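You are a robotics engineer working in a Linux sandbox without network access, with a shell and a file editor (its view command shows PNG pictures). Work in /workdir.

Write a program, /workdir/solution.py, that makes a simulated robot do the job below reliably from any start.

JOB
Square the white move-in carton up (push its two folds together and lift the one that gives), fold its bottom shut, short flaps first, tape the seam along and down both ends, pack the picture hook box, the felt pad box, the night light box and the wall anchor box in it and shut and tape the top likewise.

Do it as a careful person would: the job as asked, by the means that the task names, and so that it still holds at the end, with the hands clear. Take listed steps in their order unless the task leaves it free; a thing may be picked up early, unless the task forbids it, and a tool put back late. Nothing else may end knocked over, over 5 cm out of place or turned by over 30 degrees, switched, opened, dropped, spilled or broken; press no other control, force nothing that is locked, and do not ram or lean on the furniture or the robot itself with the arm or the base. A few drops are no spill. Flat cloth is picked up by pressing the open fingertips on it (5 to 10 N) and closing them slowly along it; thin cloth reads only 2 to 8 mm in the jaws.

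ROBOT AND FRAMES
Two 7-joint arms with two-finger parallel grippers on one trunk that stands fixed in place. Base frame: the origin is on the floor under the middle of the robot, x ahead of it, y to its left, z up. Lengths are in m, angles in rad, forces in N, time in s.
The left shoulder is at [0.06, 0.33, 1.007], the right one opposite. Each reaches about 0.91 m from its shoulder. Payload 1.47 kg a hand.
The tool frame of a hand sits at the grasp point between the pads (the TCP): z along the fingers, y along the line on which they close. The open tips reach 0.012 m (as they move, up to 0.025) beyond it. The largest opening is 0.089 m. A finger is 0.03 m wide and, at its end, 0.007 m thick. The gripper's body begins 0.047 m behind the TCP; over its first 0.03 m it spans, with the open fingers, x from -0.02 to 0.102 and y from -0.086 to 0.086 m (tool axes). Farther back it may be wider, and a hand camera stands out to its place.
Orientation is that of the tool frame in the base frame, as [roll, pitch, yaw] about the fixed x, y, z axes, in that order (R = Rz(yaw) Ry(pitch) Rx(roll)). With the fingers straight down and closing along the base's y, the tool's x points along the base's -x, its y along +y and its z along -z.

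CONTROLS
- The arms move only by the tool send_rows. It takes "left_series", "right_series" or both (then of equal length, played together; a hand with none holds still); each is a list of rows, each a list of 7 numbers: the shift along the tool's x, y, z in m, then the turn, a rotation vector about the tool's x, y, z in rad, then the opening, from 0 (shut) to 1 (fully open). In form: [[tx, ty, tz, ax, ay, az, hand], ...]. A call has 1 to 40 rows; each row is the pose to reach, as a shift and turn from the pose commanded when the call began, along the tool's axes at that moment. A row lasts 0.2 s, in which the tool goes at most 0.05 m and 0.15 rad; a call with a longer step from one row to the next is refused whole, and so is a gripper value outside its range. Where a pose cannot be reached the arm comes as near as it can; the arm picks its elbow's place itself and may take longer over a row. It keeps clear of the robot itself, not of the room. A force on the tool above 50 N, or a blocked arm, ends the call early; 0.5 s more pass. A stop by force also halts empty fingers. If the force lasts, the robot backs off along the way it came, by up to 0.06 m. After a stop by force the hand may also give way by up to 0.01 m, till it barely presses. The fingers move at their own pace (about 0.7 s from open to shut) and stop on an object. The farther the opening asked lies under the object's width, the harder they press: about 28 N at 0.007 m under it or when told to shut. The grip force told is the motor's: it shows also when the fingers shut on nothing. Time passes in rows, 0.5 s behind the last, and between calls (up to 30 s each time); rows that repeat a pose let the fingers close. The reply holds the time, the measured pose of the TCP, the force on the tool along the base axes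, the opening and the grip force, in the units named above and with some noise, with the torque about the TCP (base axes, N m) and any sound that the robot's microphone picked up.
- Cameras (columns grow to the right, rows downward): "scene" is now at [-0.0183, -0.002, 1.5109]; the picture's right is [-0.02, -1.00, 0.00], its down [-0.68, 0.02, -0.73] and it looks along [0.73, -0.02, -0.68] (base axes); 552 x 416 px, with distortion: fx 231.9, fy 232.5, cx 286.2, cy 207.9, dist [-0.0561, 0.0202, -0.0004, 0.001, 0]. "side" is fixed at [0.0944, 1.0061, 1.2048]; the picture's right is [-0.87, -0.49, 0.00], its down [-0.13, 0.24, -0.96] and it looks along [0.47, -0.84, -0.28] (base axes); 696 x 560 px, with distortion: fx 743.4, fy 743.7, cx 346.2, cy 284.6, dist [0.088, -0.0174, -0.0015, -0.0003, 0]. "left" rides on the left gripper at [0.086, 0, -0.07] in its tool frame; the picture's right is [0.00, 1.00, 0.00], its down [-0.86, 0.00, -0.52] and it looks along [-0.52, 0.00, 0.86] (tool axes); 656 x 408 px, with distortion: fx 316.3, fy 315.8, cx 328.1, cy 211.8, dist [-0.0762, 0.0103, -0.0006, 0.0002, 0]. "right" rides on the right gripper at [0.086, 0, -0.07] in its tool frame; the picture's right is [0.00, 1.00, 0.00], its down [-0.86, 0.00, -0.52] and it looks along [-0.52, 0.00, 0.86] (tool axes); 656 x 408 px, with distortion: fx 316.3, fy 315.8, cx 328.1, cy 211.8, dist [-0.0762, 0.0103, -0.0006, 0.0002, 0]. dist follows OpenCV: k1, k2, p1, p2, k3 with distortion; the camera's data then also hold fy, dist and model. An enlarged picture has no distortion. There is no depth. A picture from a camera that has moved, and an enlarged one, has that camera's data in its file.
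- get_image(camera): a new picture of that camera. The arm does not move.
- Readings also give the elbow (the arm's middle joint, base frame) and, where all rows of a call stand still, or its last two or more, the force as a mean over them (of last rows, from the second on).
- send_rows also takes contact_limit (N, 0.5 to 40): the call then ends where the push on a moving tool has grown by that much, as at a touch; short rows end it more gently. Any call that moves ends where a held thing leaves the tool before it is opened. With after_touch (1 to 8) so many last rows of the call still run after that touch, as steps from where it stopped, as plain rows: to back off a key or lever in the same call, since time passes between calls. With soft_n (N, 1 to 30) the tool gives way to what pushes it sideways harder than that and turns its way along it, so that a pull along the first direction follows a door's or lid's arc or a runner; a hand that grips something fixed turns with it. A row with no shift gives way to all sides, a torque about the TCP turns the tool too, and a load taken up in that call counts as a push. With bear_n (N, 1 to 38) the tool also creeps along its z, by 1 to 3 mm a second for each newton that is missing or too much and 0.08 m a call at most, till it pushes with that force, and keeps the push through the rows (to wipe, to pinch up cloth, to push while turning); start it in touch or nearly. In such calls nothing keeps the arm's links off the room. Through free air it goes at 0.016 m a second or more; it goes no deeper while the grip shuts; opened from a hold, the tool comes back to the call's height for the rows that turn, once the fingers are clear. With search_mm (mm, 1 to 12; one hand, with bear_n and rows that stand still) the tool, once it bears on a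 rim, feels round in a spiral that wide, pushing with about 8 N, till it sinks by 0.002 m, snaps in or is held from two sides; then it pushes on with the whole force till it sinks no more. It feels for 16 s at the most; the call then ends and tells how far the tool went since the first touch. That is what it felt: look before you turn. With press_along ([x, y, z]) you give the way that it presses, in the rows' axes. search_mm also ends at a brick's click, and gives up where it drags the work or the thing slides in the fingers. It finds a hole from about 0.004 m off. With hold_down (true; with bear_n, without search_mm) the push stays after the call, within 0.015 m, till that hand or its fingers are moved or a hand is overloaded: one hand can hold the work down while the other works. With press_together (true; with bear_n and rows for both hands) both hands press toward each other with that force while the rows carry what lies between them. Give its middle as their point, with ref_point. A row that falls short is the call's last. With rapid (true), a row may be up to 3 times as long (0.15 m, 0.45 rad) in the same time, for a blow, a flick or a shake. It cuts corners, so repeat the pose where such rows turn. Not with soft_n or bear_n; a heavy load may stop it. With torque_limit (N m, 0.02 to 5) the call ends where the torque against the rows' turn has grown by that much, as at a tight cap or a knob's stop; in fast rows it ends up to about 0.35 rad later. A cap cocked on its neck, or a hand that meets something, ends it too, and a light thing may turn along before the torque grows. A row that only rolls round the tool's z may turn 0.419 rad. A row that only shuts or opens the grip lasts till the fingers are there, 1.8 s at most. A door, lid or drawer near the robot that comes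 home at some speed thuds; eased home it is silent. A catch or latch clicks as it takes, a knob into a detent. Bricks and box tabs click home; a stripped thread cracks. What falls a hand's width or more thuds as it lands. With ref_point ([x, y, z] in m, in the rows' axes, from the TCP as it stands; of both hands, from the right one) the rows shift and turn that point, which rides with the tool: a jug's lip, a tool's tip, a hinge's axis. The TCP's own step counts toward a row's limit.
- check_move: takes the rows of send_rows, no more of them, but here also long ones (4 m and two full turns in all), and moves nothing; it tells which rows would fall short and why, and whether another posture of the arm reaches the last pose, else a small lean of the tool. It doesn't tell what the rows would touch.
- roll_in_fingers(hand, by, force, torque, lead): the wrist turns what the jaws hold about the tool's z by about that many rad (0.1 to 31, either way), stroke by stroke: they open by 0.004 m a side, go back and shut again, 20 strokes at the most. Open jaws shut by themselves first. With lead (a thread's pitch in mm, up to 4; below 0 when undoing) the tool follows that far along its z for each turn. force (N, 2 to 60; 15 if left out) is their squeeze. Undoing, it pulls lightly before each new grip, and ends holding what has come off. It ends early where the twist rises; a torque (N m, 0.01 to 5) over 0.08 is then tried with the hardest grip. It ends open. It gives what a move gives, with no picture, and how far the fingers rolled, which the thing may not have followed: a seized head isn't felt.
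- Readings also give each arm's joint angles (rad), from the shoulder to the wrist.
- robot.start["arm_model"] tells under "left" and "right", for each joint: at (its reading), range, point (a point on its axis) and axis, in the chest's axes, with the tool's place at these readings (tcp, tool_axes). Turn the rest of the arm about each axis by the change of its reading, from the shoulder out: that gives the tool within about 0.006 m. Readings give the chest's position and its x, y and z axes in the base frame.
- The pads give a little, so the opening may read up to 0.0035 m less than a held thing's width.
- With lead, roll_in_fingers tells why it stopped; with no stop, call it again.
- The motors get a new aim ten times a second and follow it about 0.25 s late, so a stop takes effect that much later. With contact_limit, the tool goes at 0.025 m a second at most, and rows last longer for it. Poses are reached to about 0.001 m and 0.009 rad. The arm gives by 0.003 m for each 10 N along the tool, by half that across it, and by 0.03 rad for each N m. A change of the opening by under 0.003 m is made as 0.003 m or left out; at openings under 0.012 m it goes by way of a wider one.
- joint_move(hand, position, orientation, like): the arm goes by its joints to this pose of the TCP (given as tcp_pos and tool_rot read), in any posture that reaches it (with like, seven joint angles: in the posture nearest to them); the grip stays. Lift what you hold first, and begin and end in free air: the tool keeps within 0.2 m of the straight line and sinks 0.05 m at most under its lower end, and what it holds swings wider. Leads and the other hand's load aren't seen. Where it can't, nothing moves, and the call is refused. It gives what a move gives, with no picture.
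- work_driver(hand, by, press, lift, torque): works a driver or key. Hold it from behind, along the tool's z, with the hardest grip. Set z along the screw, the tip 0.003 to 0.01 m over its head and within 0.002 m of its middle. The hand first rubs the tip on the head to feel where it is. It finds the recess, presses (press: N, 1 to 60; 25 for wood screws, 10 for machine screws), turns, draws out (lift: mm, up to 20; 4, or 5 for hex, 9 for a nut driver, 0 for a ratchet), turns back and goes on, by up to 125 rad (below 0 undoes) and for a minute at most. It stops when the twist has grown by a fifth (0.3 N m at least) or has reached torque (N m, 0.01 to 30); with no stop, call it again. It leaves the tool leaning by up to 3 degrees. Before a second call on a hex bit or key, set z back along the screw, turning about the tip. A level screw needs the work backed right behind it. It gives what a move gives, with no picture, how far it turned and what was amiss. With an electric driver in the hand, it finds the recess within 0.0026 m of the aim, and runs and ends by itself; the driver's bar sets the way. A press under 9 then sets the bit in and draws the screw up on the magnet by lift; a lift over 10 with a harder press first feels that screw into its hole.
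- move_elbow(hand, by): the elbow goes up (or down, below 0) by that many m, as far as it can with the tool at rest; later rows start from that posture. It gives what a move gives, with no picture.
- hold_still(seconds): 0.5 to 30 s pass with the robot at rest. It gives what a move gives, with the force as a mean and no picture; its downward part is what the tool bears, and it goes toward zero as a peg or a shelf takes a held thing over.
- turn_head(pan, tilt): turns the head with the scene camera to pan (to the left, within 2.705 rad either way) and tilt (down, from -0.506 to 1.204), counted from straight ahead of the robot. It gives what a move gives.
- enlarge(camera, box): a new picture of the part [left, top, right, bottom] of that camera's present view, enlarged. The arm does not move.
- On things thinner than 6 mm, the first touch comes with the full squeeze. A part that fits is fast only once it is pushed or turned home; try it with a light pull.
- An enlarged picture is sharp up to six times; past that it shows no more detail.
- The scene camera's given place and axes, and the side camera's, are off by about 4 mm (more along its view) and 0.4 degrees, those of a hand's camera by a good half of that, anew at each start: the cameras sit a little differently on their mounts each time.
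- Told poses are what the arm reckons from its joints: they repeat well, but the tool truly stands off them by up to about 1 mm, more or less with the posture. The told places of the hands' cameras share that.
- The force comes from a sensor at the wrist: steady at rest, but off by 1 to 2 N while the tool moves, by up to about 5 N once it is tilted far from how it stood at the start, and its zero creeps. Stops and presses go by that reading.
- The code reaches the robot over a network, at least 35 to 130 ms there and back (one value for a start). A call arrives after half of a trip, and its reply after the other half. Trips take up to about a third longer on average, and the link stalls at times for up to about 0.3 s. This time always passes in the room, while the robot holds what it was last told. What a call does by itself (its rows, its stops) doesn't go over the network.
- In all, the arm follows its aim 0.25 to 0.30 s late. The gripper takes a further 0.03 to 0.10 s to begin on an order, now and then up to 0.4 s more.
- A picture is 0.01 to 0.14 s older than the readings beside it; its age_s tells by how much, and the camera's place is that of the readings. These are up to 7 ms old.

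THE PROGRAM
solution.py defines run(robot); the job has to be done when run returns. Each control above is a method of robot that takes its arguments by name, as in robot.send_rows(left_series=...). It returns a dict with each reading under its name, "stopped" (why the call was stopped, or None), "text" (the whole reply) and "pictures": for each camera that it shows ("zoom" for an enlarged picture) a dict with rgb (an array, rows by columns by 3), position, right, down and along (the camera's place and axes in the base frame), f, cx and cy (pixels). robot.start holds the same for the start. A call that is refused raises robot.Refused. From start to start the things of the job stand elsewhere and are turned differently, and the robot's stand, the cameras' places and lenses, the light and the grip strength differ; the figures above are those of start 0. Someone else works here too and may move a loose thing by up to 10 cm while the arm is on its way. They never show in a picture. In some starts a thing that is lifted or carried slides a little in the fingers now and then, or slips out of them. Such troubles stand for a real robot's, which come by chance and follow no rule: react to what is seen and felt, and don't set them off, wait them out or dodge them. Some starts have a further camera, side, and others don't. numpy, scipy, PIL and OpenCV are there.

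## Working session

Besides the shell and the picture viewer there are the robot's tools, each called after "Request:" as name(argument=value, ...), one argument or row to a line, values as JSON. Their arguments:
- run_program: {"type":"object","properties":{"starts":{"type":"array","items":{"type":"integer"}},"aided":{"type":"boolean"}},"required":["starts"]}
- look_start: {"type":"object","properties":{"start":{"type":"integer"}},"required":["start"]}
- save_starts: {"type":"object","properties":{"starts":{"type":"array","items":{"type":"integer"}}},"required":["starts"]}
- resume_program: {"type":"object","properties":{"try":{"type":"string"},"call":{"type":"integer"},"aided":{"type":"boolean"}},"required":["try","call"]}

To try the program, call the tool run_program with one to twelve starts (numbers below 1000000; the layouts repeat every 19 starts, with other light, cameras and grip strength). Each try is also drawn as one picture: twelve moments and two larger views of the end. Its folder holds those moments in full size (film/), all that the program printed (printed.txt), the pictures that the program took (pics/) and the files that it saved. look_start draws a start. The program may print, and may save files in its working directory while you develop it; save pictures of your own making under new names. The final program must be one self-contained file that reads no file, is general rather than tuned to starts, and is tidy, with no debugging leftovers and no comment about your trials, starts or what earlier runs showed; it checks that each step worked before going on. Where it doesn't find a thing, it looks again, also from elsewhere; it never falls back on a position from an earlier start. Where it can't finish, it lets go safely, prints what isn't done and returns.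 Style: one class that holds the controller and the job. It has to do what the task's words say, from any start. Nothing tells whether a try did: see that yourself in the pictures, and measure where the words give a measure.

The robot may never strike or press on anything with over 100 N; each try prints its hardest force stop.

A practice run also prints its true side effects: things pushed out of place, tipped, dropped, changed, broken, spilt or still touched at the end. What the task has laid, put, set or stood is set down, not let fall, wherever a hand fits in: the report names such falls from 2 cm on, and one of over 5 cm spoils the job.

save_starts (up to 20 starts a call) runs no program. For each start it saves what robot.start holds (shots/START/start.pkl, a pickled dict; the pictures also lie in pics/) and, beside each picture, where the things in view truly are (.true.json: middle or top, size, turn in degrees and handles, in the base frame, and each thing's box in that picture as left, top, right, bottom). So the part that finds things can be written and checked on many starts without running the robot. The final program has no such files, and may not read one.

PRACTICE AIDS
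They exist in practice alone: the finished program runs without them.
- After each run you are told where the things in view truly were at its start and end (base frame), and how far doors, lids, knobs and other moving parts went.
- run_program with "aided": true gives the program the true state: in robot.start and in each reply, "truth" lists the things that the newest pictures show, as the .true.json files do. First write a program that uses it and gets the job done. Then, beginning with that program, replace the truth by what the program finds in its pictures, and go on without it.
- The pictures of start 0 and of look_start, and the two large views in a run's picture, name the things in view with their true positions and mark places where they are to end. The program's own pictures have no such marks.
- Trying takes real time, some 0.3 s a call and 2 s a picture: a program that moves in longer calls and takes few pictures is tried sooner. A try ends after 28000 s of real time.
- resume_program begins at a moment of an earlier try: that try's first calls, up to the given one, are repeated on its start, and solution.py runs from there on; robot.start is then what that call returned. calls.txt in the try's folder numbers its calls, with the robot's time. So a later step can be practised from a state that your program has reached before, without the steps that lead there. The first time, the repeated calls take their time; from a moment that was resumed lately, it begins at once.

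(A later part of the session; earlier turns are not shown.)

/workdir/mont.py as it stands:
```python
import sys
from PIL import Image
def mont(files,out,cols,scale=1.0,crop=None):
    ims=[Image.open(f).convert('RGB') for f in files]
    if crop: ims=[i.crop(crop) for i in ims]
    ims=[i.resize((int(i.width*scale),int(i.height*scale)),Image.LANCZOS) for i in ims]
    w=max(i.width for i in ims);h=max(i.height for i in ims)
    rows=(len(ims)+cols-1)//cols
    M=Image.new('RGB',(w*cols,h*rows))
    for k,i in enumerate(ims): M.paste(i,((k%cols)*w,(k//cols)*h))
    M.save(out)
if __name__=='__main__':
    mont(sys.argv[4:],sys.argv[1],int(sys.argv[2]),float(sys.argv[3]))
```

```bash
cd /workdir && sed -n '25,160p' src/d_job.py; grep -v '^  fit' runs/088_start99/log.txt | sed -n '1,125p' | cut -c1-170 | grep -vE '^[0-9]+ ([LR][-0-9.,]+ F-?[01]\.[0-9],-?[01]\.[0-9],-?[01]\.[0-9] )*\| $' | head -90
```

```text
    def hover(self, stances, height, find):
        """Look at the carton, bring the hands to their stances over it and see that it is still there."""
        before, loaded = None, {hand: self.aim[hand] for hand in HANDS if self.held[hand]}
        for _ in range(4):
            self.park(*(hand for hand in HANDS if hand not in loaded), height=height)
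            place = find()
            self.travel(stances(place), height)
            if self.stays_put() or (before and apart(before, place) < 0.004):
                return place
            before = place
            if loaded:
                self.travel(loaded, height)
        raise Trouble("the carton does not stay in its place")

    @staticmethod
    def squaring_hands(flat):
        """The hand that stops the one fold and the hand that lifts the other."""
        return HANDS if sin(flat.yaw) < 0 else HANDS[::-1]

    @staticmethod
    def stopping(flat, angle, squeeze):
        """Shut fingers against the fold that stays down; they lean away as the wall comes up."""
        way = heading(flat.yaw)
        lean, rise = np.interp(angle, [45, 75, 100], [15, 42, 50]), np.interp(angle, [45, 80, 100], [0, 0.032, 0.045])
        edge = point(flat, -FLAT[0] / 2, z=TABLE + CARD + rise) - 0.02 * crosswise(flat)
        edge += way * (squeeze + rise * math.tan(math.radians(90 - max(angle, 45))))
        return tips_at(edge - 0.007 * (way * cos(lean) + UP * sin(lean)), leaning(-way, lean, crosswise(flat)))

    @staticmethod
    def lifting(flat, angle, squeeze):
        """Open fingers astride the fold that gives, on its arc."""
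        way, gap, lean = heading(flat.yaw), 0.05, 20
        fold = point(flat, (LENGTH - WIDTH) / 2 + WIDTH * cos(angle), z=TABLE + CARD + WIDTH * sin(angle))
        drop = np.interp(angle, [25, 70, 85, 100], [-0.0008, 0.0135, 0.0135, 0.017])
        slope = min(sin(lean) / cos(lean), cos(angle) / sin(angle))
        edge = fold - 0.02 * crosswise(flat) - UP * drop + way * (CARD * sin(angle) - max(drop, 0.0) * slope)
        edge -= squeeze * (way * cos(min(angle, 45)) + UP * sin(min(angle, 45)) * (angle > 10))
        return tips_at(edge - (way * cos(lean) - UP * sin(lean)) * gap / 2, leaning(way, lean, crosswise(flat)), gap)

    @staticmethod
    def dragging(flat, height):
        return tips_at(point(flat, z=FLAT_TOP + height), leaning(-crosswise(flat), 8, crosswise(flat)), OPEN)

    def flat_spot(self, flat):
        """Where the flat carton leaves room for a hand at each fold."""
        stop, lifter = self.squaring_hands(flat)
        body = patch(-FLAT[0] / 2, FLAT[0] / 2, -FLAT[1] / 2, FLAT[1] / 2)
        near = 0.02 * np.sign(sin(flat.yaw))
        zones = np.vstack([body, patch(-FLAT[0] / 2 - 0.04, -FLAT[0] / 2, -FLAT[1] / 2, FLAT[1] / 2),
                           patch(FLAT[0] / 2, FLAT[0] / 2 + 0.065, near - 0.02, near + 0.02)])

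        def poses(place):
            return [(stop, self.stopping(place, 2, -0.015)), (lifter, self.lifting(place, 2, -0.015)),
                    (lifter, self.lifting(place, 110, 0.0)), (lifter, self.lifting(place, 133, 0.0)),
                    *self.clamp(self.lying(place), LENGTH, TABLE + 0.1, 60 if stop == "left" else -30).items()]

        foot = patch(-FLAT[0] / 2 - 0.02, 0.1, -0.05, 0.05)
        return self.best_spot(flat, [flat.yaw], zones, foot, poses, body)

    def make_room(self):
        """Press on the flat carton and slide it clear of its neighbours."""
        for _ in range(5):
            spot = self.flat_spot(self.carton)
            if apart(self.carton, spot) < 0.012:
                return
            self.travel({"right": self.dragging(self.carton, 0.1)}, 0.95)
            flat = self.fit_flat(self.carton)
            if apart(flat, self.carton) < 0.02:
                self.go("right", self.dragging(flat, 0.015))
                self.tare("right")
                if not self.touch("right", -0.03 * UP):
                    raise Trouble("the flat carton is not under the hand")
                self.hold_down("right", 7.0, give=0.0004)
                self.nudge("right", point(spot) - point(flat))
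                self.nudge("right", 0.02 * UP)
                flat = flat._replace(x=spot.x, y=spot.y)
            self.park("right", height=0.95)
            self.carton = self.fit_flat(flat)
        raise Trouble("the flat carton does not slide clear")

    def square_up(self):
        """Square the carton, and again from where it has sunk to if it does not stay up."""
        for _ in range(4):
            angle = self.find_tube()
            if angle > 70:
                self.bottom_near = self.squaring_hands(self.carton)[0] == "left"
                return
            if angle == 2:
                self.carton = self.fit_flat(self.carton)
                self.make_room()
            self.lift_fold(self.carton, angle)
        raise Trouble("the carton does not stay square")

    def lift_fold(self, flat, start):
        """Push the folds together, lift the one that gives and bend the creases past square."""
        stop, lifter = self.squaring_hands(flat)
        way = heading(flat.yaw)
        stances = {stop: self.stopping(flat, 2, -0.014), lifter: self.lifting(flat, 2, -0.014)}
        self.travel({hand: shifted(pose, 0.17 * UP) for hand, pose in stances.items()}, 0.96)
        if start == 2 and apart(self.fit_flat(flat), flat) > 0.008:
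            raise Trouble("the flat carton has been moved")
        self.move({hand: [shifted(pose, 0.008 * UP)] for hand, pose in stances.items()})
        self.tare(*HANDS)
        errors = {}
        for hand, pose in stances.items():
            self.touch(hand, -0.022 * UP)
            error = self.pose(hand).at[2] - touching(TABLE * UP, UP, pose.axes, pose.gap).at[2]
            errors[hand] = UP * error * (abs(error) < 0.003)
            self.nudge(hand, 0.003 * UP)

        def play(steps, speed):
            """Steps are the lifter's angle, the stop's angle and the squeeze; returns the push on the fold."""
            self.move({stop: [shifted(self.stopping(flat, at, squeeze), errors[stop]) for _, at, squeeze in steps],
                       lifter: [shifted(self.lifting(flat, at, squeeze), errors[lifter]) for at, _, squeeze in steps]},
                      speed)
            return -self.force(lifter) @ way

        angle = max(start, 30)
        play([(start, start, squeeze) for squeeze in (-0.014, 0.0, 0.007)], SLOW)
        push = play([(at, at, 0.007) for at in np.linspace(start, angle, 15)], EASY)
        while start == 2:       # It rises as one plate, under a growing push, until its creases give.
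            angle += 5
            before, push = push, play([(angle, min(angle, 45), 0.007)], EASY)
            if push < before + 0.8:
                break
            if push > 32 or angle > 55:
                play([(at, min(at, 45), 0.007) for at in np.linspace(angle, 2, 15)] + [(2, 2, -0.014)], EASY)
                raise Trouble("the fold does not give")
        play([(at, at, np.interp(at, [angle, angle + 15], [0.007, 0.0])) for at in np.linspace(angle, 103, 18)], EASY)
        retreat = [within_reach(stop, shifted(self.aim[stop], (UP - way) * 0.04 * step)) for step in range(1, 7)]
        self.move({stop: retreat, lifter: [self.lifting(flat, at, 0.0) for at in (106, 111, 118, 125, 131, 135)]}, EASY)
        self.wait(12)
        self.go(lifter, *(self.lifting(flat, at, 0.0) for at in range(128, 95, -8)),
                shifted(self.lifting(flat, 88, -0.01), 0.04 * UP), speed=EASY)
        self.nudge(lifter, 0.06 * UP + 0.12 * way, FAST)

=== s00 call 0 t=0 carton None L-0.4,0.1,-0.2,1.7,0.0,1.3,2.5 R1.3,-0.7,-0.7,2.1,-0.4,1.6,-2.4
3 R0.380,-0.640,1.080 F0.0,-0.2,-0.2 JOINTMOVE | 
  sight [-0.0057  0.0018  0.    ] [-0.0013  0.0002 -0.0012  0.0007  0.0024 -0.0004]
=== s01 call 14 t=19 carton (0.5928,-0.3232,-119.4) L-0.5,-0.1,-0.3,1.8,-0.0,1.4,-0.7 R-0.7,-0.1,-0.1,1.8,-0.0,1.4,-0.8
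  found 2 (0.5943,-0.3217,-120.1) lw=90 
  spot (0.5956,-0.3249,-120.1) -> (0.5256,-0.2549,-120.1) room 0.083 foot 0.030 reach [0.045 0.145 0.235 0.252 0.019 0.081]
21 R0.591,-0.324,0.766 F0.2,-0.1,-0.8 TOUCH | 
22 R0.591,-0.324,0.766 F2.3,0.0,-5.6 | 
23 R0.526,-0.255,0.766 F-1.6,1.9,-4.8 QR-0.1,0.3,0.3,2.3,-0.5,0.4,1.1 | 
  spot (0.5374,-0.2642,-125.7) -> (0.5174,-0.1942,-125.7) room 0.079 foot 0.016 reach [0.053 0.093 0.233 0.258 0.018 0.07 ]
30 R0.534,-0.261,0.766 F0.0,-0.1,-0.8 TOUCH | 
31 R0.534,-0.261,0.766 F1.2,0.1,-4.5 | 
32 R0.534,-0.261,0.766 F1.9,0.5,-6.6 | 
33 R0.517,-0.192,0.766 F0.6,1.0,-5.2 | 
37 R0.380,-0.640,1.079 F0.0,0.0,-0.2 JOINTMOVE | 
  spot (0.5206,-0.1967,-127.1) -> (0.5206,-0.1667,-127.1) room 0.057 foot 0.018 reach [0.055 0.085 0.243 0.251 0.017 0.082]
42 R0.519,-0.196,0.766 F0.4,-0.1,-0.6 TOUCH | 
43 R0.519,-0.196,0.766 F1.6,0.4,-4.4 | 
44 R0.519,-0.196,0.766 F2.3,-0.3,-6.5 | 
45 R0.521,-0.168,0.766 F0.6,2.3,-5.8 | 
  spot (0.5206,-0.1724,-128.1) -> (0.5206,-0.1524,-128.1) room 0.046 foot 0.018 reach [0.055 0.08  0.247 0.245 0.016 0.089]
53 R0.519,-0.172,0.766 F0.0,0.0,-0.2 TOUCH | 
54 R0.520,-0.172,0.766 F2.3,2.1,-5.6 | 
55 R0.520,-0.172,0.766 F2.1,2.1,-5.6 | 
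56 R0.520,-0.172,0.766 F3.3,1.8,-8.1 | 
57 R0.520,-0.153,0.766 F0.1,3.2,-7.5 | 
  spot (0.5212,-0.1549,-128.7) -> (0.5212,-0.1349,-128.7) room 0.029 foot 0.018 reach [0.058 0.079 0.253 0.238 0.017 0.099]
65 R0.519,-0.154,0.766 F0.0,-0.2,-0.9 TOUCH | 
66 R0.519,-0.154,0.766 F0.8,0.5,-4.0 | 
67 R0.519,-0.154,0.766 F2.2,1.1,-6.8 | 
68 R0.521,-0.134,0.766 F0.0,3.1,-5.7 | 
!! Trouble: the flat carton does not slide clear
  where attempt:1700 square_up:993 make_room:982
=== trouble72 call 72 t=120 carton (0.5231,-0.1367,-129.1) L-0.5,-0.1,-0.3,1.8,-0.0,1.4,-0.7 R-0.5,-0.1,-0.2,1.9,-0.0,1.4,-0.8
  found 2 (0.5241,-0.1347,-129.4) lw=90 
  spot (0.5222,-0.1366,-129.2) -> (0.5222,-0.1266,-129.2) room 0.021 foot 0.018 reach [0.058 0.078 0.257 0.233 0.016 0.105]
77 L0.641,0.040,0.774 F0.2,-0.1,0.0 R0.391,-0.265,0.786 F0.1,0.2,-0.3 QR-0.1,-0.1,0.3,2.8,1.1,0.3,-0.1 | 
78 L0.641,0.040,0.765 F-0.3,0.1,-0.6 TOUCH | 
80 R0.391,-0.266,0.764 F-0.3,-0.1,-0.2 QR-0.1,0.0,0.3,2.8,1.3,0.2,-0.3 | 
81 R0.391,-0.266,0.768 F-0.1,0.0,0.2 QR-0.1,-0.0,0.3,2.8,1.3,0.2,-0.3 | 
82 L0.630,0.029,0.765 F-4.4,-4.9,-1.8 R0.401,-0.253,0.778 F5.6,6.3,-2.8 w0.0516 QR-0.1,-0.0,0.4,2.8,1.1,0.2,-0.1 | 
83 L0.634,0.035,0.765 F-8.3,-10.5,-1.1 R0.411,-0.241,0.843 F9.8,12.4,-2.3 w0.0528 | 
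84 L0.632,0.032,0.765 F-6.1,-7.0,-1.5 R0.417,-0.234,0.853 F4.6,6.3,-2.4 w0.0516 | 
85 L0.645,0.047,0.796 F-1.3,-2.0,1.9 R0.512,-0.118,0.904 F0.7,1.7,-3.1 | 
86 L0.618,0.211,0.972 F0.4,0.3,0.4 R0.542,-0.081,0.876 F0.5,-0.4,-1.5 QR-0.1,0.2,0.6,2.2,0.1,0.4,1.0 | 
87 L0.626,0.231,1.000 F-0.5,0.3,0.4 R0.546,-0.076,0.869 F-0.2,0.1,-1.2 left hand out of reach, approached as far as the arm can: row 5 (row 5: the arm is stretched; short
88 L0.626,0.231,0.999 F-0.2,0.4,0.0 R0.546,-0.076,0.869 F0.4,0.2,-0.5 left hand out of reach, approached as far as the arm can: row 1 (row 1: the arm is stretched; short 
89 L0.627,0.231,0.998 F-0.1,-0.1,0.2 R0.547,-0.075,0.868 F0.6,-0.2,-0.3 left hand out of reach, approached as far as the arm can: row 1 (row 1: the arm is stretched; shor
90 L0.627,0.231,0.999 F-0.1,-0.1,0.4 R0.547,-0.075,0.869 F0.2,0.2,-0.3 left hand out of reach, approached as far as the arm can: row 1 (row 1: the arm is stretched; short
91 L0.628,0.231,0.999 F-0.2,0.2,0.0 R0.547,-0.075,0.869 F0.2,0.5,-0.7 left hand out of reach, approached as far as the arm can: row 1 (row 1: the arm is stretched; short 
92 L0.628,0.231,0.999 F0.1,0.2,0.1 R0.546,-0.076,0.869 F-1.1,-0.8,-1.8 left hand out of reach, approached as far as the arm can: row 1 (row 1: the arm is stretched; short
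93 L0.628,0.230,0.998 F0.0,-0.1,0.2 R0.546,-0.076,0.869 F-0.8,-0.9,-2.3 left hand out of reach, approached as far as the arm can: row 1 (row 1: the arm is stretched; shor
94 L0.628,0.230,0.999 F-0.2,0.0,0.3 R0.546,-0.076,0.868 F-0.8,-1.4,-2.1 left hand out of reach, approached as far as the arm can: row 1 (row 1: the arm is stretched; shor
95 L0.628,0.230,0.999 F-0.2,0.0,0.3 R0.546,-0.075,0.867 F-1.1,-0.1,-1.9 left hand out of reach, approached as far as the arm can: row 1 (row 1: the arm is stretched; shor
!! Trouble: left hand out of reach, approached as far as the arm can: row 1 (row 1: the arm is stretched; short by 0.009 m and 0.0 rad)
  where attempt:1700 square_up:994 lift_fold:1034 move:549
=== trouble95 call 95 t=165 carton (0.5222,-0.1366,-129.2) L-0.2,1.2,0.5,0.4,0.3,2.1,-0.4 R-0.1,0.3,0.5,2.2,0.1,0.4,1.1
96 R0.546,-0.075,0.867 F0.4,-0.1,-0.3 QR-0.1,0.3,0.5,2.2,0.1,0.4,1.1 | 
  found 90 (0.5297,-0.1231,-129.8) lw=90 
=== s02 call 103 t=182 carton (0.5297,-0.1231,-129.8) L-0.9,-0.1,0.1,1.8,0.0,1.4,-0.8 R-0.5,-0.1,-0.3,1.8,-0.0,1.4,-0.7
  note butt 0.340
  spot (0.6300,-0.1500,-14.0) -> (0.6200,-0.1500,-14.0) room 0.017 foot 0.112 reach [0.057 0.115 0.041 0.045 0.022 0.109 0.045 0.083 0.135 0.146 0.088 0.06  0.066]
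  note butt 0.340
  spot (0.6200,-0.1500,-14.0) -> (0.6200,-0.1500,-14.0) room 0.017 foot 0.112 reach [0.057 0.115 0.041 0.045 0.022]
  spot (0.6200,-0.1500,-80.0) -> (0.6200,-0.1500,-95.0) room 0.084 foot 0.134 reach [0.082 0.039 0.132]
  found 90 (0.5297,-0.1231,-129.6) lw=90 
105 L0.634,0.126,1.012 F-0.3,0.3,0.1 R0.455,-0.225,1.014 F-0.1,0.2,0.2 QR-0.4,-0.9,0.9,2.8,0.8,0.4,1.7 | 
106 L0.634,0.089,1.002 F0.1,0.3,0.1 R0.461,-0.188,0.997 F0.3,-0.1,0.2 QR-0.5,-0.9,1.1,2.8,1.0,0.2,1.9 | 
108 L0.653,0.076,0.932 F0.0,0.3,0.2 R0.462,-0.183,0.924 F-0.4,0.9,0.8 QR-0.9,-0.6,1.8,2.8,1.1,-0.5,1.9 | 
109 L0.681,0.059,0.833 F-0.2,0.2,0.0 R0.466,-0.179,0.824 F0.3,-0.2,0.0 QR-1.4,-0.8,2.3,2.8,0.8,-0.7,2.4 | 
110 L0.666,0.043,0.832 F-7.8,-10.0,0.1 R0.484,-0.161,0.824 F8.2,9.6,-0.9 QR-1.4,-0.9,2.3,2.7,0.9,-0.6,2.4 | 
111 L0.637,-0.011,0.915 F-0.9,-12.7,0.7 R0.615,-0.284,0.914 F0.5,12.2,0.3 | 
112 L0.637,-0.011,0.889 F-0.7,-12.1,0.6 R0.615,-0.284,0.888 F0.4,12.1,0.3 | 
=== s03 call 114 t=209 carton (0.6200,-0.1500,-95.0) L0.0,0.6,0.5,1.2,0.2,1.3,1.8 R-0.0,0.2,-0.2,1.6,0.5,1.4,1.4
  note butt 0.340
  spot (0.6300,-0.1500,-14.0) -> (0.6200,-0.1500,-14.0) room 0.017 foot 0.112 reach [0.057 0.115 0.041 0.045 0.022 0.109 0.045 0.083 0.135 0.146 0.088 0.06  0.066]
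  note butt 0.340
  spot (0.6200,-0.1500,-14.0) -> (0.6200,-0.1500,-14.0) room 0.017 foot 0.112 reach [0.057 0.115 0.041 0.045 0.022]
116 R0.381,-0.640,1.080 F-0.6,0.3,0.1 JOINTMOVE | 
  found ((0,0,0,0),0) (0.6260,-0.1495,-96.2) lw=90 
121 R0.552,-0.141,0.990 F-0.3,0.0,0.1 w0.0036 | 
122 R0.603,-0.223,0.991 F0.0,0.5,0.0 w0.0036 | 
```

```bash
cd /workdir && for r in 083 088; do for d in runs/${r}_*; do echo "$d: $(sed -n '/=== s01/,/=== s02/p' $d/log.txt | grep '  spot' | sed -E 's/  spot \(([^)]*)\) -> \(([^)]*)\) room ([-0-9.]+) foot ([-0-9.]+) reach.*/\1 r\3 f\4;/' | sed -E 's/([0-9]\.[0-9]{2})[0-9]+,/\1,/g' | tr '\n' ' ')"; done; done; sed -n '/=== s01/,/=== s02/p' runs/088_start110/log.txt | grep -v '^  fit' | cut -c1-150 | sed -n '1,8p;20,40p'
```

```text
runs/083_start50: 0.59,-0.35,-89.4 r0.024 f0.107; 0.56,-0.35,-89.6 r0.018 f0.114; 
runs/083_start51: 0.59,-0.25,-90.5 r0.017 f0.049; 0.55,-0.27,-90.7 r0.024 f0.036; 0.54,-0.27,-91.0 r0.021 f0.039; 
runs/083_start52: 0.62,-0.29,-67.0 r-0.004 f-0.003; 0.54,-0.27,-72.6 r-0.000 f0.010; 0.52,-0.28,-73.4 r0.003 f0.006; 
runs/083_start53: 0.71,-0.27,89.1 r-0.009 f-0.003; 0.56,-0.24,92.1 r-0.010 f0.014; 0.57,-0.22,91.7 r-0.012 f-0.004; 0.55,-0.23,92.7 r-0.011 f-0.004; 
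runs/083_start54: 0.63,-0.14,-78.4 r0.055 f0.050; 
runs/083_start55: 0.57,-0.24,-68.1 r0.023 f0.054; 0.58,-0.19,-68.3 r0.022 f0.057; 
runs/083_start57: 0.68,-0.30,-89.1 r0.022 f0.119; 0.67,-0.29,-90.9 r0.027 f0.116; 
runs/083_start59: 0.67,-0.22,-95.4 r0.036 f0.170; 
runs/083_start60: 0.60,-0.39,-78.6 r0.034 f0.060; 0.60,-0.36,-79.4 r0.025 f0.067; 
runs/083_start62: 0.64,-0.22,-86.4 r0.016 f0.077; 
runs/083_start63: 0.64,-0.18,-106.2 r0.051 f0.160; 
runs/083_start65: 0.68,-0.25,-89.3 r0.026 f0.107; 0.66,-0.24,-89.9 r0.021 f0.116; 
runs/088_start100: 0.63,-0.21,-86.4 r0.019 f0.079; 
runs/088_start104: 0.63,-0.30,-99.6 r0.010 f0.117; 0.58,-0.29,-102.0 r0.011 f0.019; 0.49,-0.27,-103.6 r0.020 f0.016; 0.49,-0.27,-103.6 r0.016 f0.020; 
runs/088_start106: 0.58,-0.35,-88.3 r0.002 f-0.000; 0.48,-0.36,-87.5 r-0.004 f-0.002; 0.46,-0.37,-87.3 r-0.007 f0.002; 
runs/088_start107: 0.58,-0.35,-89.1 r0.025 f0.108; 0.56,-0.34,-90.3 r0.025 f0.115; 
runs/088_start108: 0.60,-0.26,-90.7 r0.016 f0.040; 0.55,-0.28,-90.7 r0.022 f0.033; 0.54,-0.28,-90.7 r0.020 f0.037; 
runs/088_start109: 0.62,-0.29,-67.9 r-0.004 f0.001; 0.54,-0.27,-70.7 r0.002 f0.003; 0.52,-0.27,-71.9 r0.002 f0.004; 0.52,-0.28,-71.5 r-0.004 f0.005; 0.52,-0.27,-71.9 r0.004 f0.001; 
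runs/088_start110: 0.70,-0.27,88.8 r-0.010 f-0.008; 0.56,-0.24,91.2 r-0.008 f-0.006; 0.55,-0.24,91.6 r-0.007 f-0.003; 
runs/088_start112: 0.57,-0.24,-68.7 r0.025 f0.060; 0.58,-0.19,-69.1 r0.024 f0.064; 
runs/088_start95: 0.69,-0.30,-89.7 r0.026 f0.111; 0.66,-0.30,-90.9 r0.023 f0.115; 
runs/088_start96: 0.58,-0.30,-89.4 r0.028 f0.128; 0.58,-0.27,-90.6 r0.026 f0.134; 
runs/088_start98: 0.60,-0.38,-77.9 r0.035 f0.059; 0.60,-0.36,-78.5 r0.027 f0.064; 
runs/088_start99: 0.59,-0.32,-120.1 r0.083 f0.030; 0.53,-0.26,-125.7 r0.079 f0.016; 0.52,-0.19,-127.1 r0.057 f0.018; 0.52,-0.17,-128.1 r0.046 f0.018; 0.52,-0.15,-128.7 r0.029 f0.018; 0.52,-0.13,-129.2 r0.021 f0.018; 
=== s01 call 14 t=20 carton (0.7073,-0.2709,89.2) L-0.7,-0.1,-0.0,1.8,-0.0,1.4,-0.8 R-0.8,-0.1,0.0,1.8,0.0,1.4,-0.8
  found 2 (0.7073,-0.2749,89.8) lw=90 
  spot (0.7085,-0.2711,88.8) -> (0.5485,-0.2411,88.8) room -0.010 foot -0.008 reach [ 0.222  0.157  0.017 -0.009  0.085  0.06 ]
17 R0.707,-0.271,0.860 F-0.1,-0.3,-0.1 | 
19 R0.707,-0.271,0.775 F0.1,0.3,0.0 | 
20 R0.708,-0.271,0.767 F-0.2,0.0,-1.1 TOUCH | 
21 R0.708,-0.270,0.766 F0.7,0.0,-3.0 | 
22 R0.708,-0.270,0.766 F1.8,0.2,-5.1 | 
35 R0.549,-0.242,0.767 F-2.0,-0.2,-4.0 QR-0.2,0.4,0.4,2.3,-0.4,0.4,0.5 | 
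36 R0.546,-0.243,0.782 F-0.4,0.1,0.5 QR-0.2,0.3,0.4,2.3,-0.4,0.4,0.4 | 
37 R0.381,-0.639,1.079 F0.1,0.3,0.6 | 
  spot (0.5516,-0.2430,91.6) -> (0.5516,-0.2430,91.6) room -0.007 foot -0.003 reach [ 0.205  0.164  0.015 -0.013  0.088  0.043]
39 L0.514,-0.002,0.969 F-0.3,0.0,0.3 R0.525,-0.470,0.970 F0.1,0.0,0.2 | 
40 L0.528,-0.060,0.949 F-0.3,-0.1,0.2 R0.538,-0.455,0.935 F0.7,0.2,0.1 | 
42 L0.527,-0.060,0.787 F-0.1,0.0,0.1 R0.537,-0.455,0.773 F0.0,0.0,0.1 | 
43 R0.537,-0.455,0.764 F-0.1,0.2,0.1 TOUCH | 
44 R0.538,-0.455,0.768 F0.1,0.3,0.6 | 
45 L0.527,-0.060,0.772 F-0.2,-0.2,-0.2 TOUCH | 
46 L0.527,-0.060,0.775 F-0.3,0.2,0.1 | 
47 L0.529,-0.077,0.778 F0.9,-7.3,-2.1 w0.0512 R0.537,-0.440,0.765 F0.6,7.0,-0.3 | 
48 L0.531,-0.089,0.842 F0.1,-14.4,-2.0 w0.0524 R0.537,-0.444,0.765 F0.2,12.4,0.8 | 
49 L0.530,-0.101,0.853 F0.5,-8.9,-3.4 w0.0515 R0.537,-0.442,0.765 F-0.1,9.3,1.0 | 
50 L0.532,-0.250,0.905 F-0.1,-1.6,-2.9 R0.538,-0.463,0.798 F0.0,1.4,2.4 | 
51 L0.532,-0.298,0.877 F-1.3,0.4,-2.6 R0.516,-0.628,0.982 F0.0,0.2,0.6 left hand out of reach, approached as far as the arm can: row 23 (row 23: the a
52 L0.532,-0.299,0.877 F-1.3,0.3,-2.4 R0.511,-0.632,0.990 F-0.1,0.0,0.6 left hand out of reach, approached as far as the arm can: row 1 (row 1: the ar
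53 L0.532,-0.299,0.875 F-0.8,0.9,-3.5 R0.504,-0.635,0.998 F0.4,-0.1,0.1 left hand out of reach, approached as far as the arm can: row 1 (row 1: the ar
54 L0.531,-0.299,0.874 F-0.4,1.7,-3.4 R0.497,-0.637,1.006 F0.1,0.3,0.1 left hand out of reach, approached as far as the arm can: row 1 (row 1: the arm
55 L0.531,-0.299,0.874 F0.1,1.1,-3.0 R0.490,-0.638,1.014 F0.3,-0.2,0.5 left hand out of reach, approached as far as the arm can: row 1 (row 1: the arm
56 L0.530,-0.300,0.872 F-0.9,1.2,-3.0 R0.486,-0.640,1.018 F0.4,-0.2,0.6 left hand out of reach, approached as far as the arm can: row 1 (row 1: the ar
```

```bash
cd /workdir && grep -v '^  fit' runs/088_start104/log.txt | grep -B75 -m1 '!! Trouble' | cut -c1-130 | head -42; echo; grep -v '^  fit' runs/088_start106/log.txt | grep -B8 -A75 -m1 '!! Trouble' | cut -c1-150 | grep -vE '^[0-9]+ ([LR][-0-9.,]+ F-?[01]\.[0-9],-?[01]\.[0-9],-?[01]\.[0-9] )*\| $'
```

```text
415 R0.634,-0.247,0.874 F2.2,3.7,-6.7 | 
416 L0.597,-0.127,0.933 F-0.1,0.2,0.1 QL0.7,0.5,0.0,1.7,0.4,0.4,1.6 | 
417 L0.534,-0.185,0.940 F-0.1,-0.2,0.5 | 
418 L0.534,-0.187,0.946 F-0.2,-0.3,0.6 R0.634,-0.246,0.873 F0.6,2.8,-5.0 | 
419 L0.534,-0.187,0.877 F0.3,0.4,-4.1 | 
420 L0.534,-0.187,0.872 F-0.7,0.5,-4.9 | 
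421 L0.534,-0.188,0.870 F1.2,-1.6,-8.9 | 
422 L0.534,-0.188,0.869 F1.5,-1.2,-11.2 | 
423 R0.555,-0.389,0.977 F-0.3,0.1,-0.2 | 
424 L0.534,-0.189,0.868 F2.6,-2.1,-14.9 w0.0623 | 
425 R0.542,-0.558,1.030 F-0.9,0.1,0.4 | 
426 R0.539,-0.583,0.906 F-0.5,0.4,0.2 | 
428 R0.541,-0.584,0.811 F-0.6,0.6,0.4 | 
429 R0.542,-0.583,0.776 F-0.5,-0.1,-0.5 | 
430 R0.542,-0.583,0.777 F-1.0,0.6,-1.2 w0.0220 | 
  note pitch 0 grip 27.6
  note glimpse (0.5980,-0.2038,-12.3) lw=90 
433 R0.582,-0.480,0.953 F0.4,-0.8,3.6 w0.0220 | 
434 R0.751,-0.357,0.985 F0.4,0.2,3.4 w0.0220 | 
  note slip [-1.2  4.8]
436 R0.765,-0.247,0.985 F0.5,-0.8,3.3 w0.0220 | 
  note slip [-1.2  3.9]
438 R0.761,-0.247,0.986 F0.4,-0.6,3.8 w0.0220 | 
439 R0.756,-0.246,0.985 F-0.2,0.3,-0.3 w0.0220 | 
440 R0.752,-0.244,0.985 F0.0,0.0,-0.4 w0.0220 | 
441 R0.748,-0.244,0.986 F-1.7,0.4,-0.5 w0.0220 | 
442 R0.745,-0.244,0.986 F-3.6,0.6,-0.4 w0.0220 | 
443 R0.743,-0.243,0.986 F-5.1,0.9,-0.4 w0.0220 | 
444 R0.741,-0.243,0.986 F-6.3,0.9,-0.5 w0.0223 | 
445 R0.741,-0.243,1.010 F-5.5,1.1,0.2 w0.0223 | 
446 R0.740,-0.242,1.037 F-2.6,0.7,-2.7 w0.0220 | 
447 R0.727,-0.239,1.054 F0.0,0.1,-0.4 w0.0220 | 
448 R0.727,-0.239,1.052 F-0.1,-0.2,-0.1 w0.0220 | 
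449 R0.727,-0.239,1.050 F0.2,0.0,-0.6 w0.0220 | 
450 R0.727,-0.239,1.048 F-0.3,-0.2,-0.7 w0.0220 | 
451 R0.727,-0.239,1.047 F0.0,-0.5,-0.6 w0.0220 | 
452 R0.727,-0.240,1.045 F0.2,-0.1,-0.2 w0.0220 | 
453 R0.727,-0.239,1.044 F-0.2,-0.3,-2.2 w0.0220 | 
454 R0.727,-0.239,1.044 F-0.6,0.2,-4.8 w0.0220 | 
455 R0.726,-0.239,1.044 F-0.5,0.1,-7.1 w0.0220 | 
456 R0.708,-0.235,1.044 F-0.9,0.3,-7.6 w0.0220 heard: rip | 
457 R0.659,-0.224,1.043 F-0.9,0.4,-8.0 w0.0220 heard: rip, rip | 

145 R0.557,-0.646,0.777 F2.1,-0.7,-4.4 w0.0220 | 
  sight [ 0.0014 -0.0027  0.    ] [-0.0031  0.003  -0.0005  0.0014  0.0031  0.0006]
  note pitch 0 grip 28.7
  note glimpse (0.5730,-0.2860,-14.5) lw=90 
148 L0.513,-0.274,0.948 F1.1,-0.1,-6.6 R0.575,-0.520,0.952 F0.9,-0.6,-0.2 stopped in row 31 (right hand): the held thing left the tool; the commanded 
!! Trouble: the tape gun has slipped in the right hand
  where attempt:1700 seal:1661 lay_tape:1591 carry:1586 go:557 move:539 send:519 check_grip:532
=== trouble149 call 149 t=332 carton (0.5730,-0.2860,-14.5) L-1.6,-1.0,2.1,1.1,0.6,1.0,0.5 R-1.1,0.8,0.4,1.5,0.9,1.7,0.1
152 L0.513,-0.274,0.952 F-1.1,0.1,-5.2 | 
155 R0.380,-0.640,1.080 F0.3,-0.2,-0.1 JOINTMOVE | 
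  found ((-,-,-,-),2) (0.5710,-0.2850,-13.7) lw=90 
169 L0.573,-0.247,0.949 F-0.4,-2.6,-4.7 | 
170 L0.573,-0.248,0.945 F0.4,-3.8,-7.0 | 
171 L0.573,-0.248,0.945 F1.8,-5.1,-12.9 R0.546,-0.383,0.931 F0.4,2.9,0.0 | 
172 L0.573,-0.249,0.945 F2.6,-5.8,-15.8 | 
173 L0.572,-0.250,0.945 F1.8,-2.9,-15.1 R0.528,-0.454,0.969 F0.4,0.0,0.0 | 
177 R0.609,-0.334,0.948 F1.6,2.6,-5.7 | 
178 L0.580,-0.216,1.013 F0.2,0.1,0.1 R0.610,-0.331,0.947 F0.5,-0.8,-5.7 | 
180 L0.514,-0.272,0.950 F-0.1,0.7,-2.9 | 
181 L0.514,-0.272,0.945 F0.5,0.4,-4.3 | 
182 L0.514,-0.273,0.944 F1.3,-0.2,-8.4 | 
183 L0.514,-0.273,0.944 F1.6,-0.5,-11.4 | 
185 L0.514,-0.274,0.943 F2.4,-1.4,-14.7 w0.0620 | 
191 L0.509,-0.265,1.030 F0.0,0.2,0.7 stopped in row 4 (left hand): the held thing left the tool; the commanded pose is now the measured one | 
194 L0.380,0.640,1.080 F0.6,-0.1,0.5 JOINTMOVE | 
201 R0.701,-0.490,0.776 F0.9,0.1,-1.3 w0.0220 | 
  note pitch 0 grip 27.7
  note glimpse (0.5700,-0.2805,-13.7) lw=90 
204 R0.646,-0.480,0.982 F0.6,-0.7,3.8 w0.0220 | 
205 R0.720,-0.435,0.985 F0.7,-1.1,3.7 w0.0220 | 
  note slip [-1.8 -0.1]
!! Trouble: the left hand finds nothing firm to press on
  where attempt:1700 seal:1661 lay_tape:1592 hold_down:590
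=== trouble209 call 209 t=445 carton (0.5700,-0.2805,-13.7) L-0.7,-0.1,-0.1,1.9,-0.0,1.4,-0.8 R-0.9,1.2,0.8,1.0,0.8,1.5,1.2
210 R0.720,-0.436,1.116 F0.6,-0.7,3.9 w0.0220 | 
211 R0.520,-0.536,0.867 F0.7,-0.6,3.7 w0.0220 | 
212 R0.560,-0.645,0.776 F-0.1,1.1,0.7 w0.0220 | 
220 R0.380,-0.640,1.080 F0.1,0.0,-0.5 JOINTMOVE | 
  found ((-,-,-,-),2) (0.5700,-0.2805,-13.7) lw=90 
```

```bash
cd /workdir && ls runs/088_start104/pics/*.png | tail -22 | xargs -n1 basename | tr '\n' ' '; grep -v '^  fit' runs/088_start104/log.txt | sed -n '/^457 /,$p' | cut -c1-120 | grep -E 'note|rip|snap|!!|found'; python3 mont.py v/a.png 3 0.9 $(ls runs/088_start104/pics/*.png | tail -18 | head -9)
```

```text
400_zoom.png 409_left.png 413_zoom.png 416_zoom.png 431_zoom.png 476_right.png 481_right.png 482_zoom.png 485_right.png 487_right.png 514_right.png 542_zoom.png 546_zoom.png 572_right.png 577_right.png 578_zoom.png 581_right.png 583_right.png 609_right.png 638_zoom.png 639_zoom.png 640_zoom.png 457 R0.659,-0.224,1.043 F-0.9,0.4,-8.0 w0.0220 heard: rip, rip | 
  note slip [-1.   3.4]
467 R0.437,-0.176,1.000 F-0.7,0.1,-8.1 w0.0235 heard: rip, rip, rip, rip | 
468 R0.381,-0.164,0.977 F0.3,0.1,-4.6 w0.0220 heard: rip, rip | 
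470 R0.347,-0.156,0.976 F-0.8,0.0,-6.7 w0.0220 heard: rip | 
474 R0.334,-0.153,0.966 F3.4,-0.6,-0.7 w0.0220 heard: rip | 
478 R0.337,-0.153,0.944 F5.3,-1.2,-0.7 w0.0220 heard: rip | 
480 R0.337,-0.153,0.922 F5.2,-1.3,-1.0 w0.0220 heard: rip | 
482 R0.369,-0.160,0.959 F4.9,-0.5,-0.5 w0.0220 heard: snap | 
!! Trouble: no tape has come off on the far wall
  found ((-,-,-,-),2) (0.5960,-0.2018,-12.8) lw=90 
  note pitch 0 grip 27.9
  note glimpse (0.5995,-0.2048,-12.1) lw=90 
  note slip [ 0.  -0.5]
  note slip [-1.5 -0.9]
536 R0.745,-0.244,0.986 F-5.1,0.6,0.1 w0.0220 heard: rip | 
538 R0.742,-0.244,1.011 F-6.1,1.4,0.8 w0.0223 heard: rip | 
539 R0.741,-0.243,1.037 F-3.1,0.6,-2.7 w0.0220 heard: rip | 
548 R0.710,-0.235,1.044 F-1.0,0.1,-7.1 w0.0220 heard: rip | 
549 R0.661,-0.225,1.043 F-1.1,0.3,-7.4 w0.0220 heard: rip, rip | 
  note slip [-1.  -0.6]
557 R0.439,-0.177,0.994 F-0.8,-0.1,-7.1 w0.0244 heard: rip, rip, rip, rip | 
558 R0.374,-0.163,0.966 F-0.2,0.1,-3.6 w0.0220 heard: rip, rip | 
560 R0.340,-0.156,0.964 F-0.1,0.6,-6.5 w0.0220 heard: rip | 
565 R0.329,-0.153,0.956 F4.1,-0.7,-1.4 w0.0220 heard: rip | 
569 R0.333,-0.154,0.935 F5.6,-0.9,-0.9 w0.0220 heard: rip | 
572 R0.334,-0.154,0.912 F6.3,-1.4,-0.8 w0.0220 heard: rip | 
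575 R0.382,-0.165,0.965 F6.3,-0.2,-1.9 w0.0223 heard: snap | 
  found ((-,-,-,-),2) (0.5985,-0.2023,-12.1) lw=90 
```

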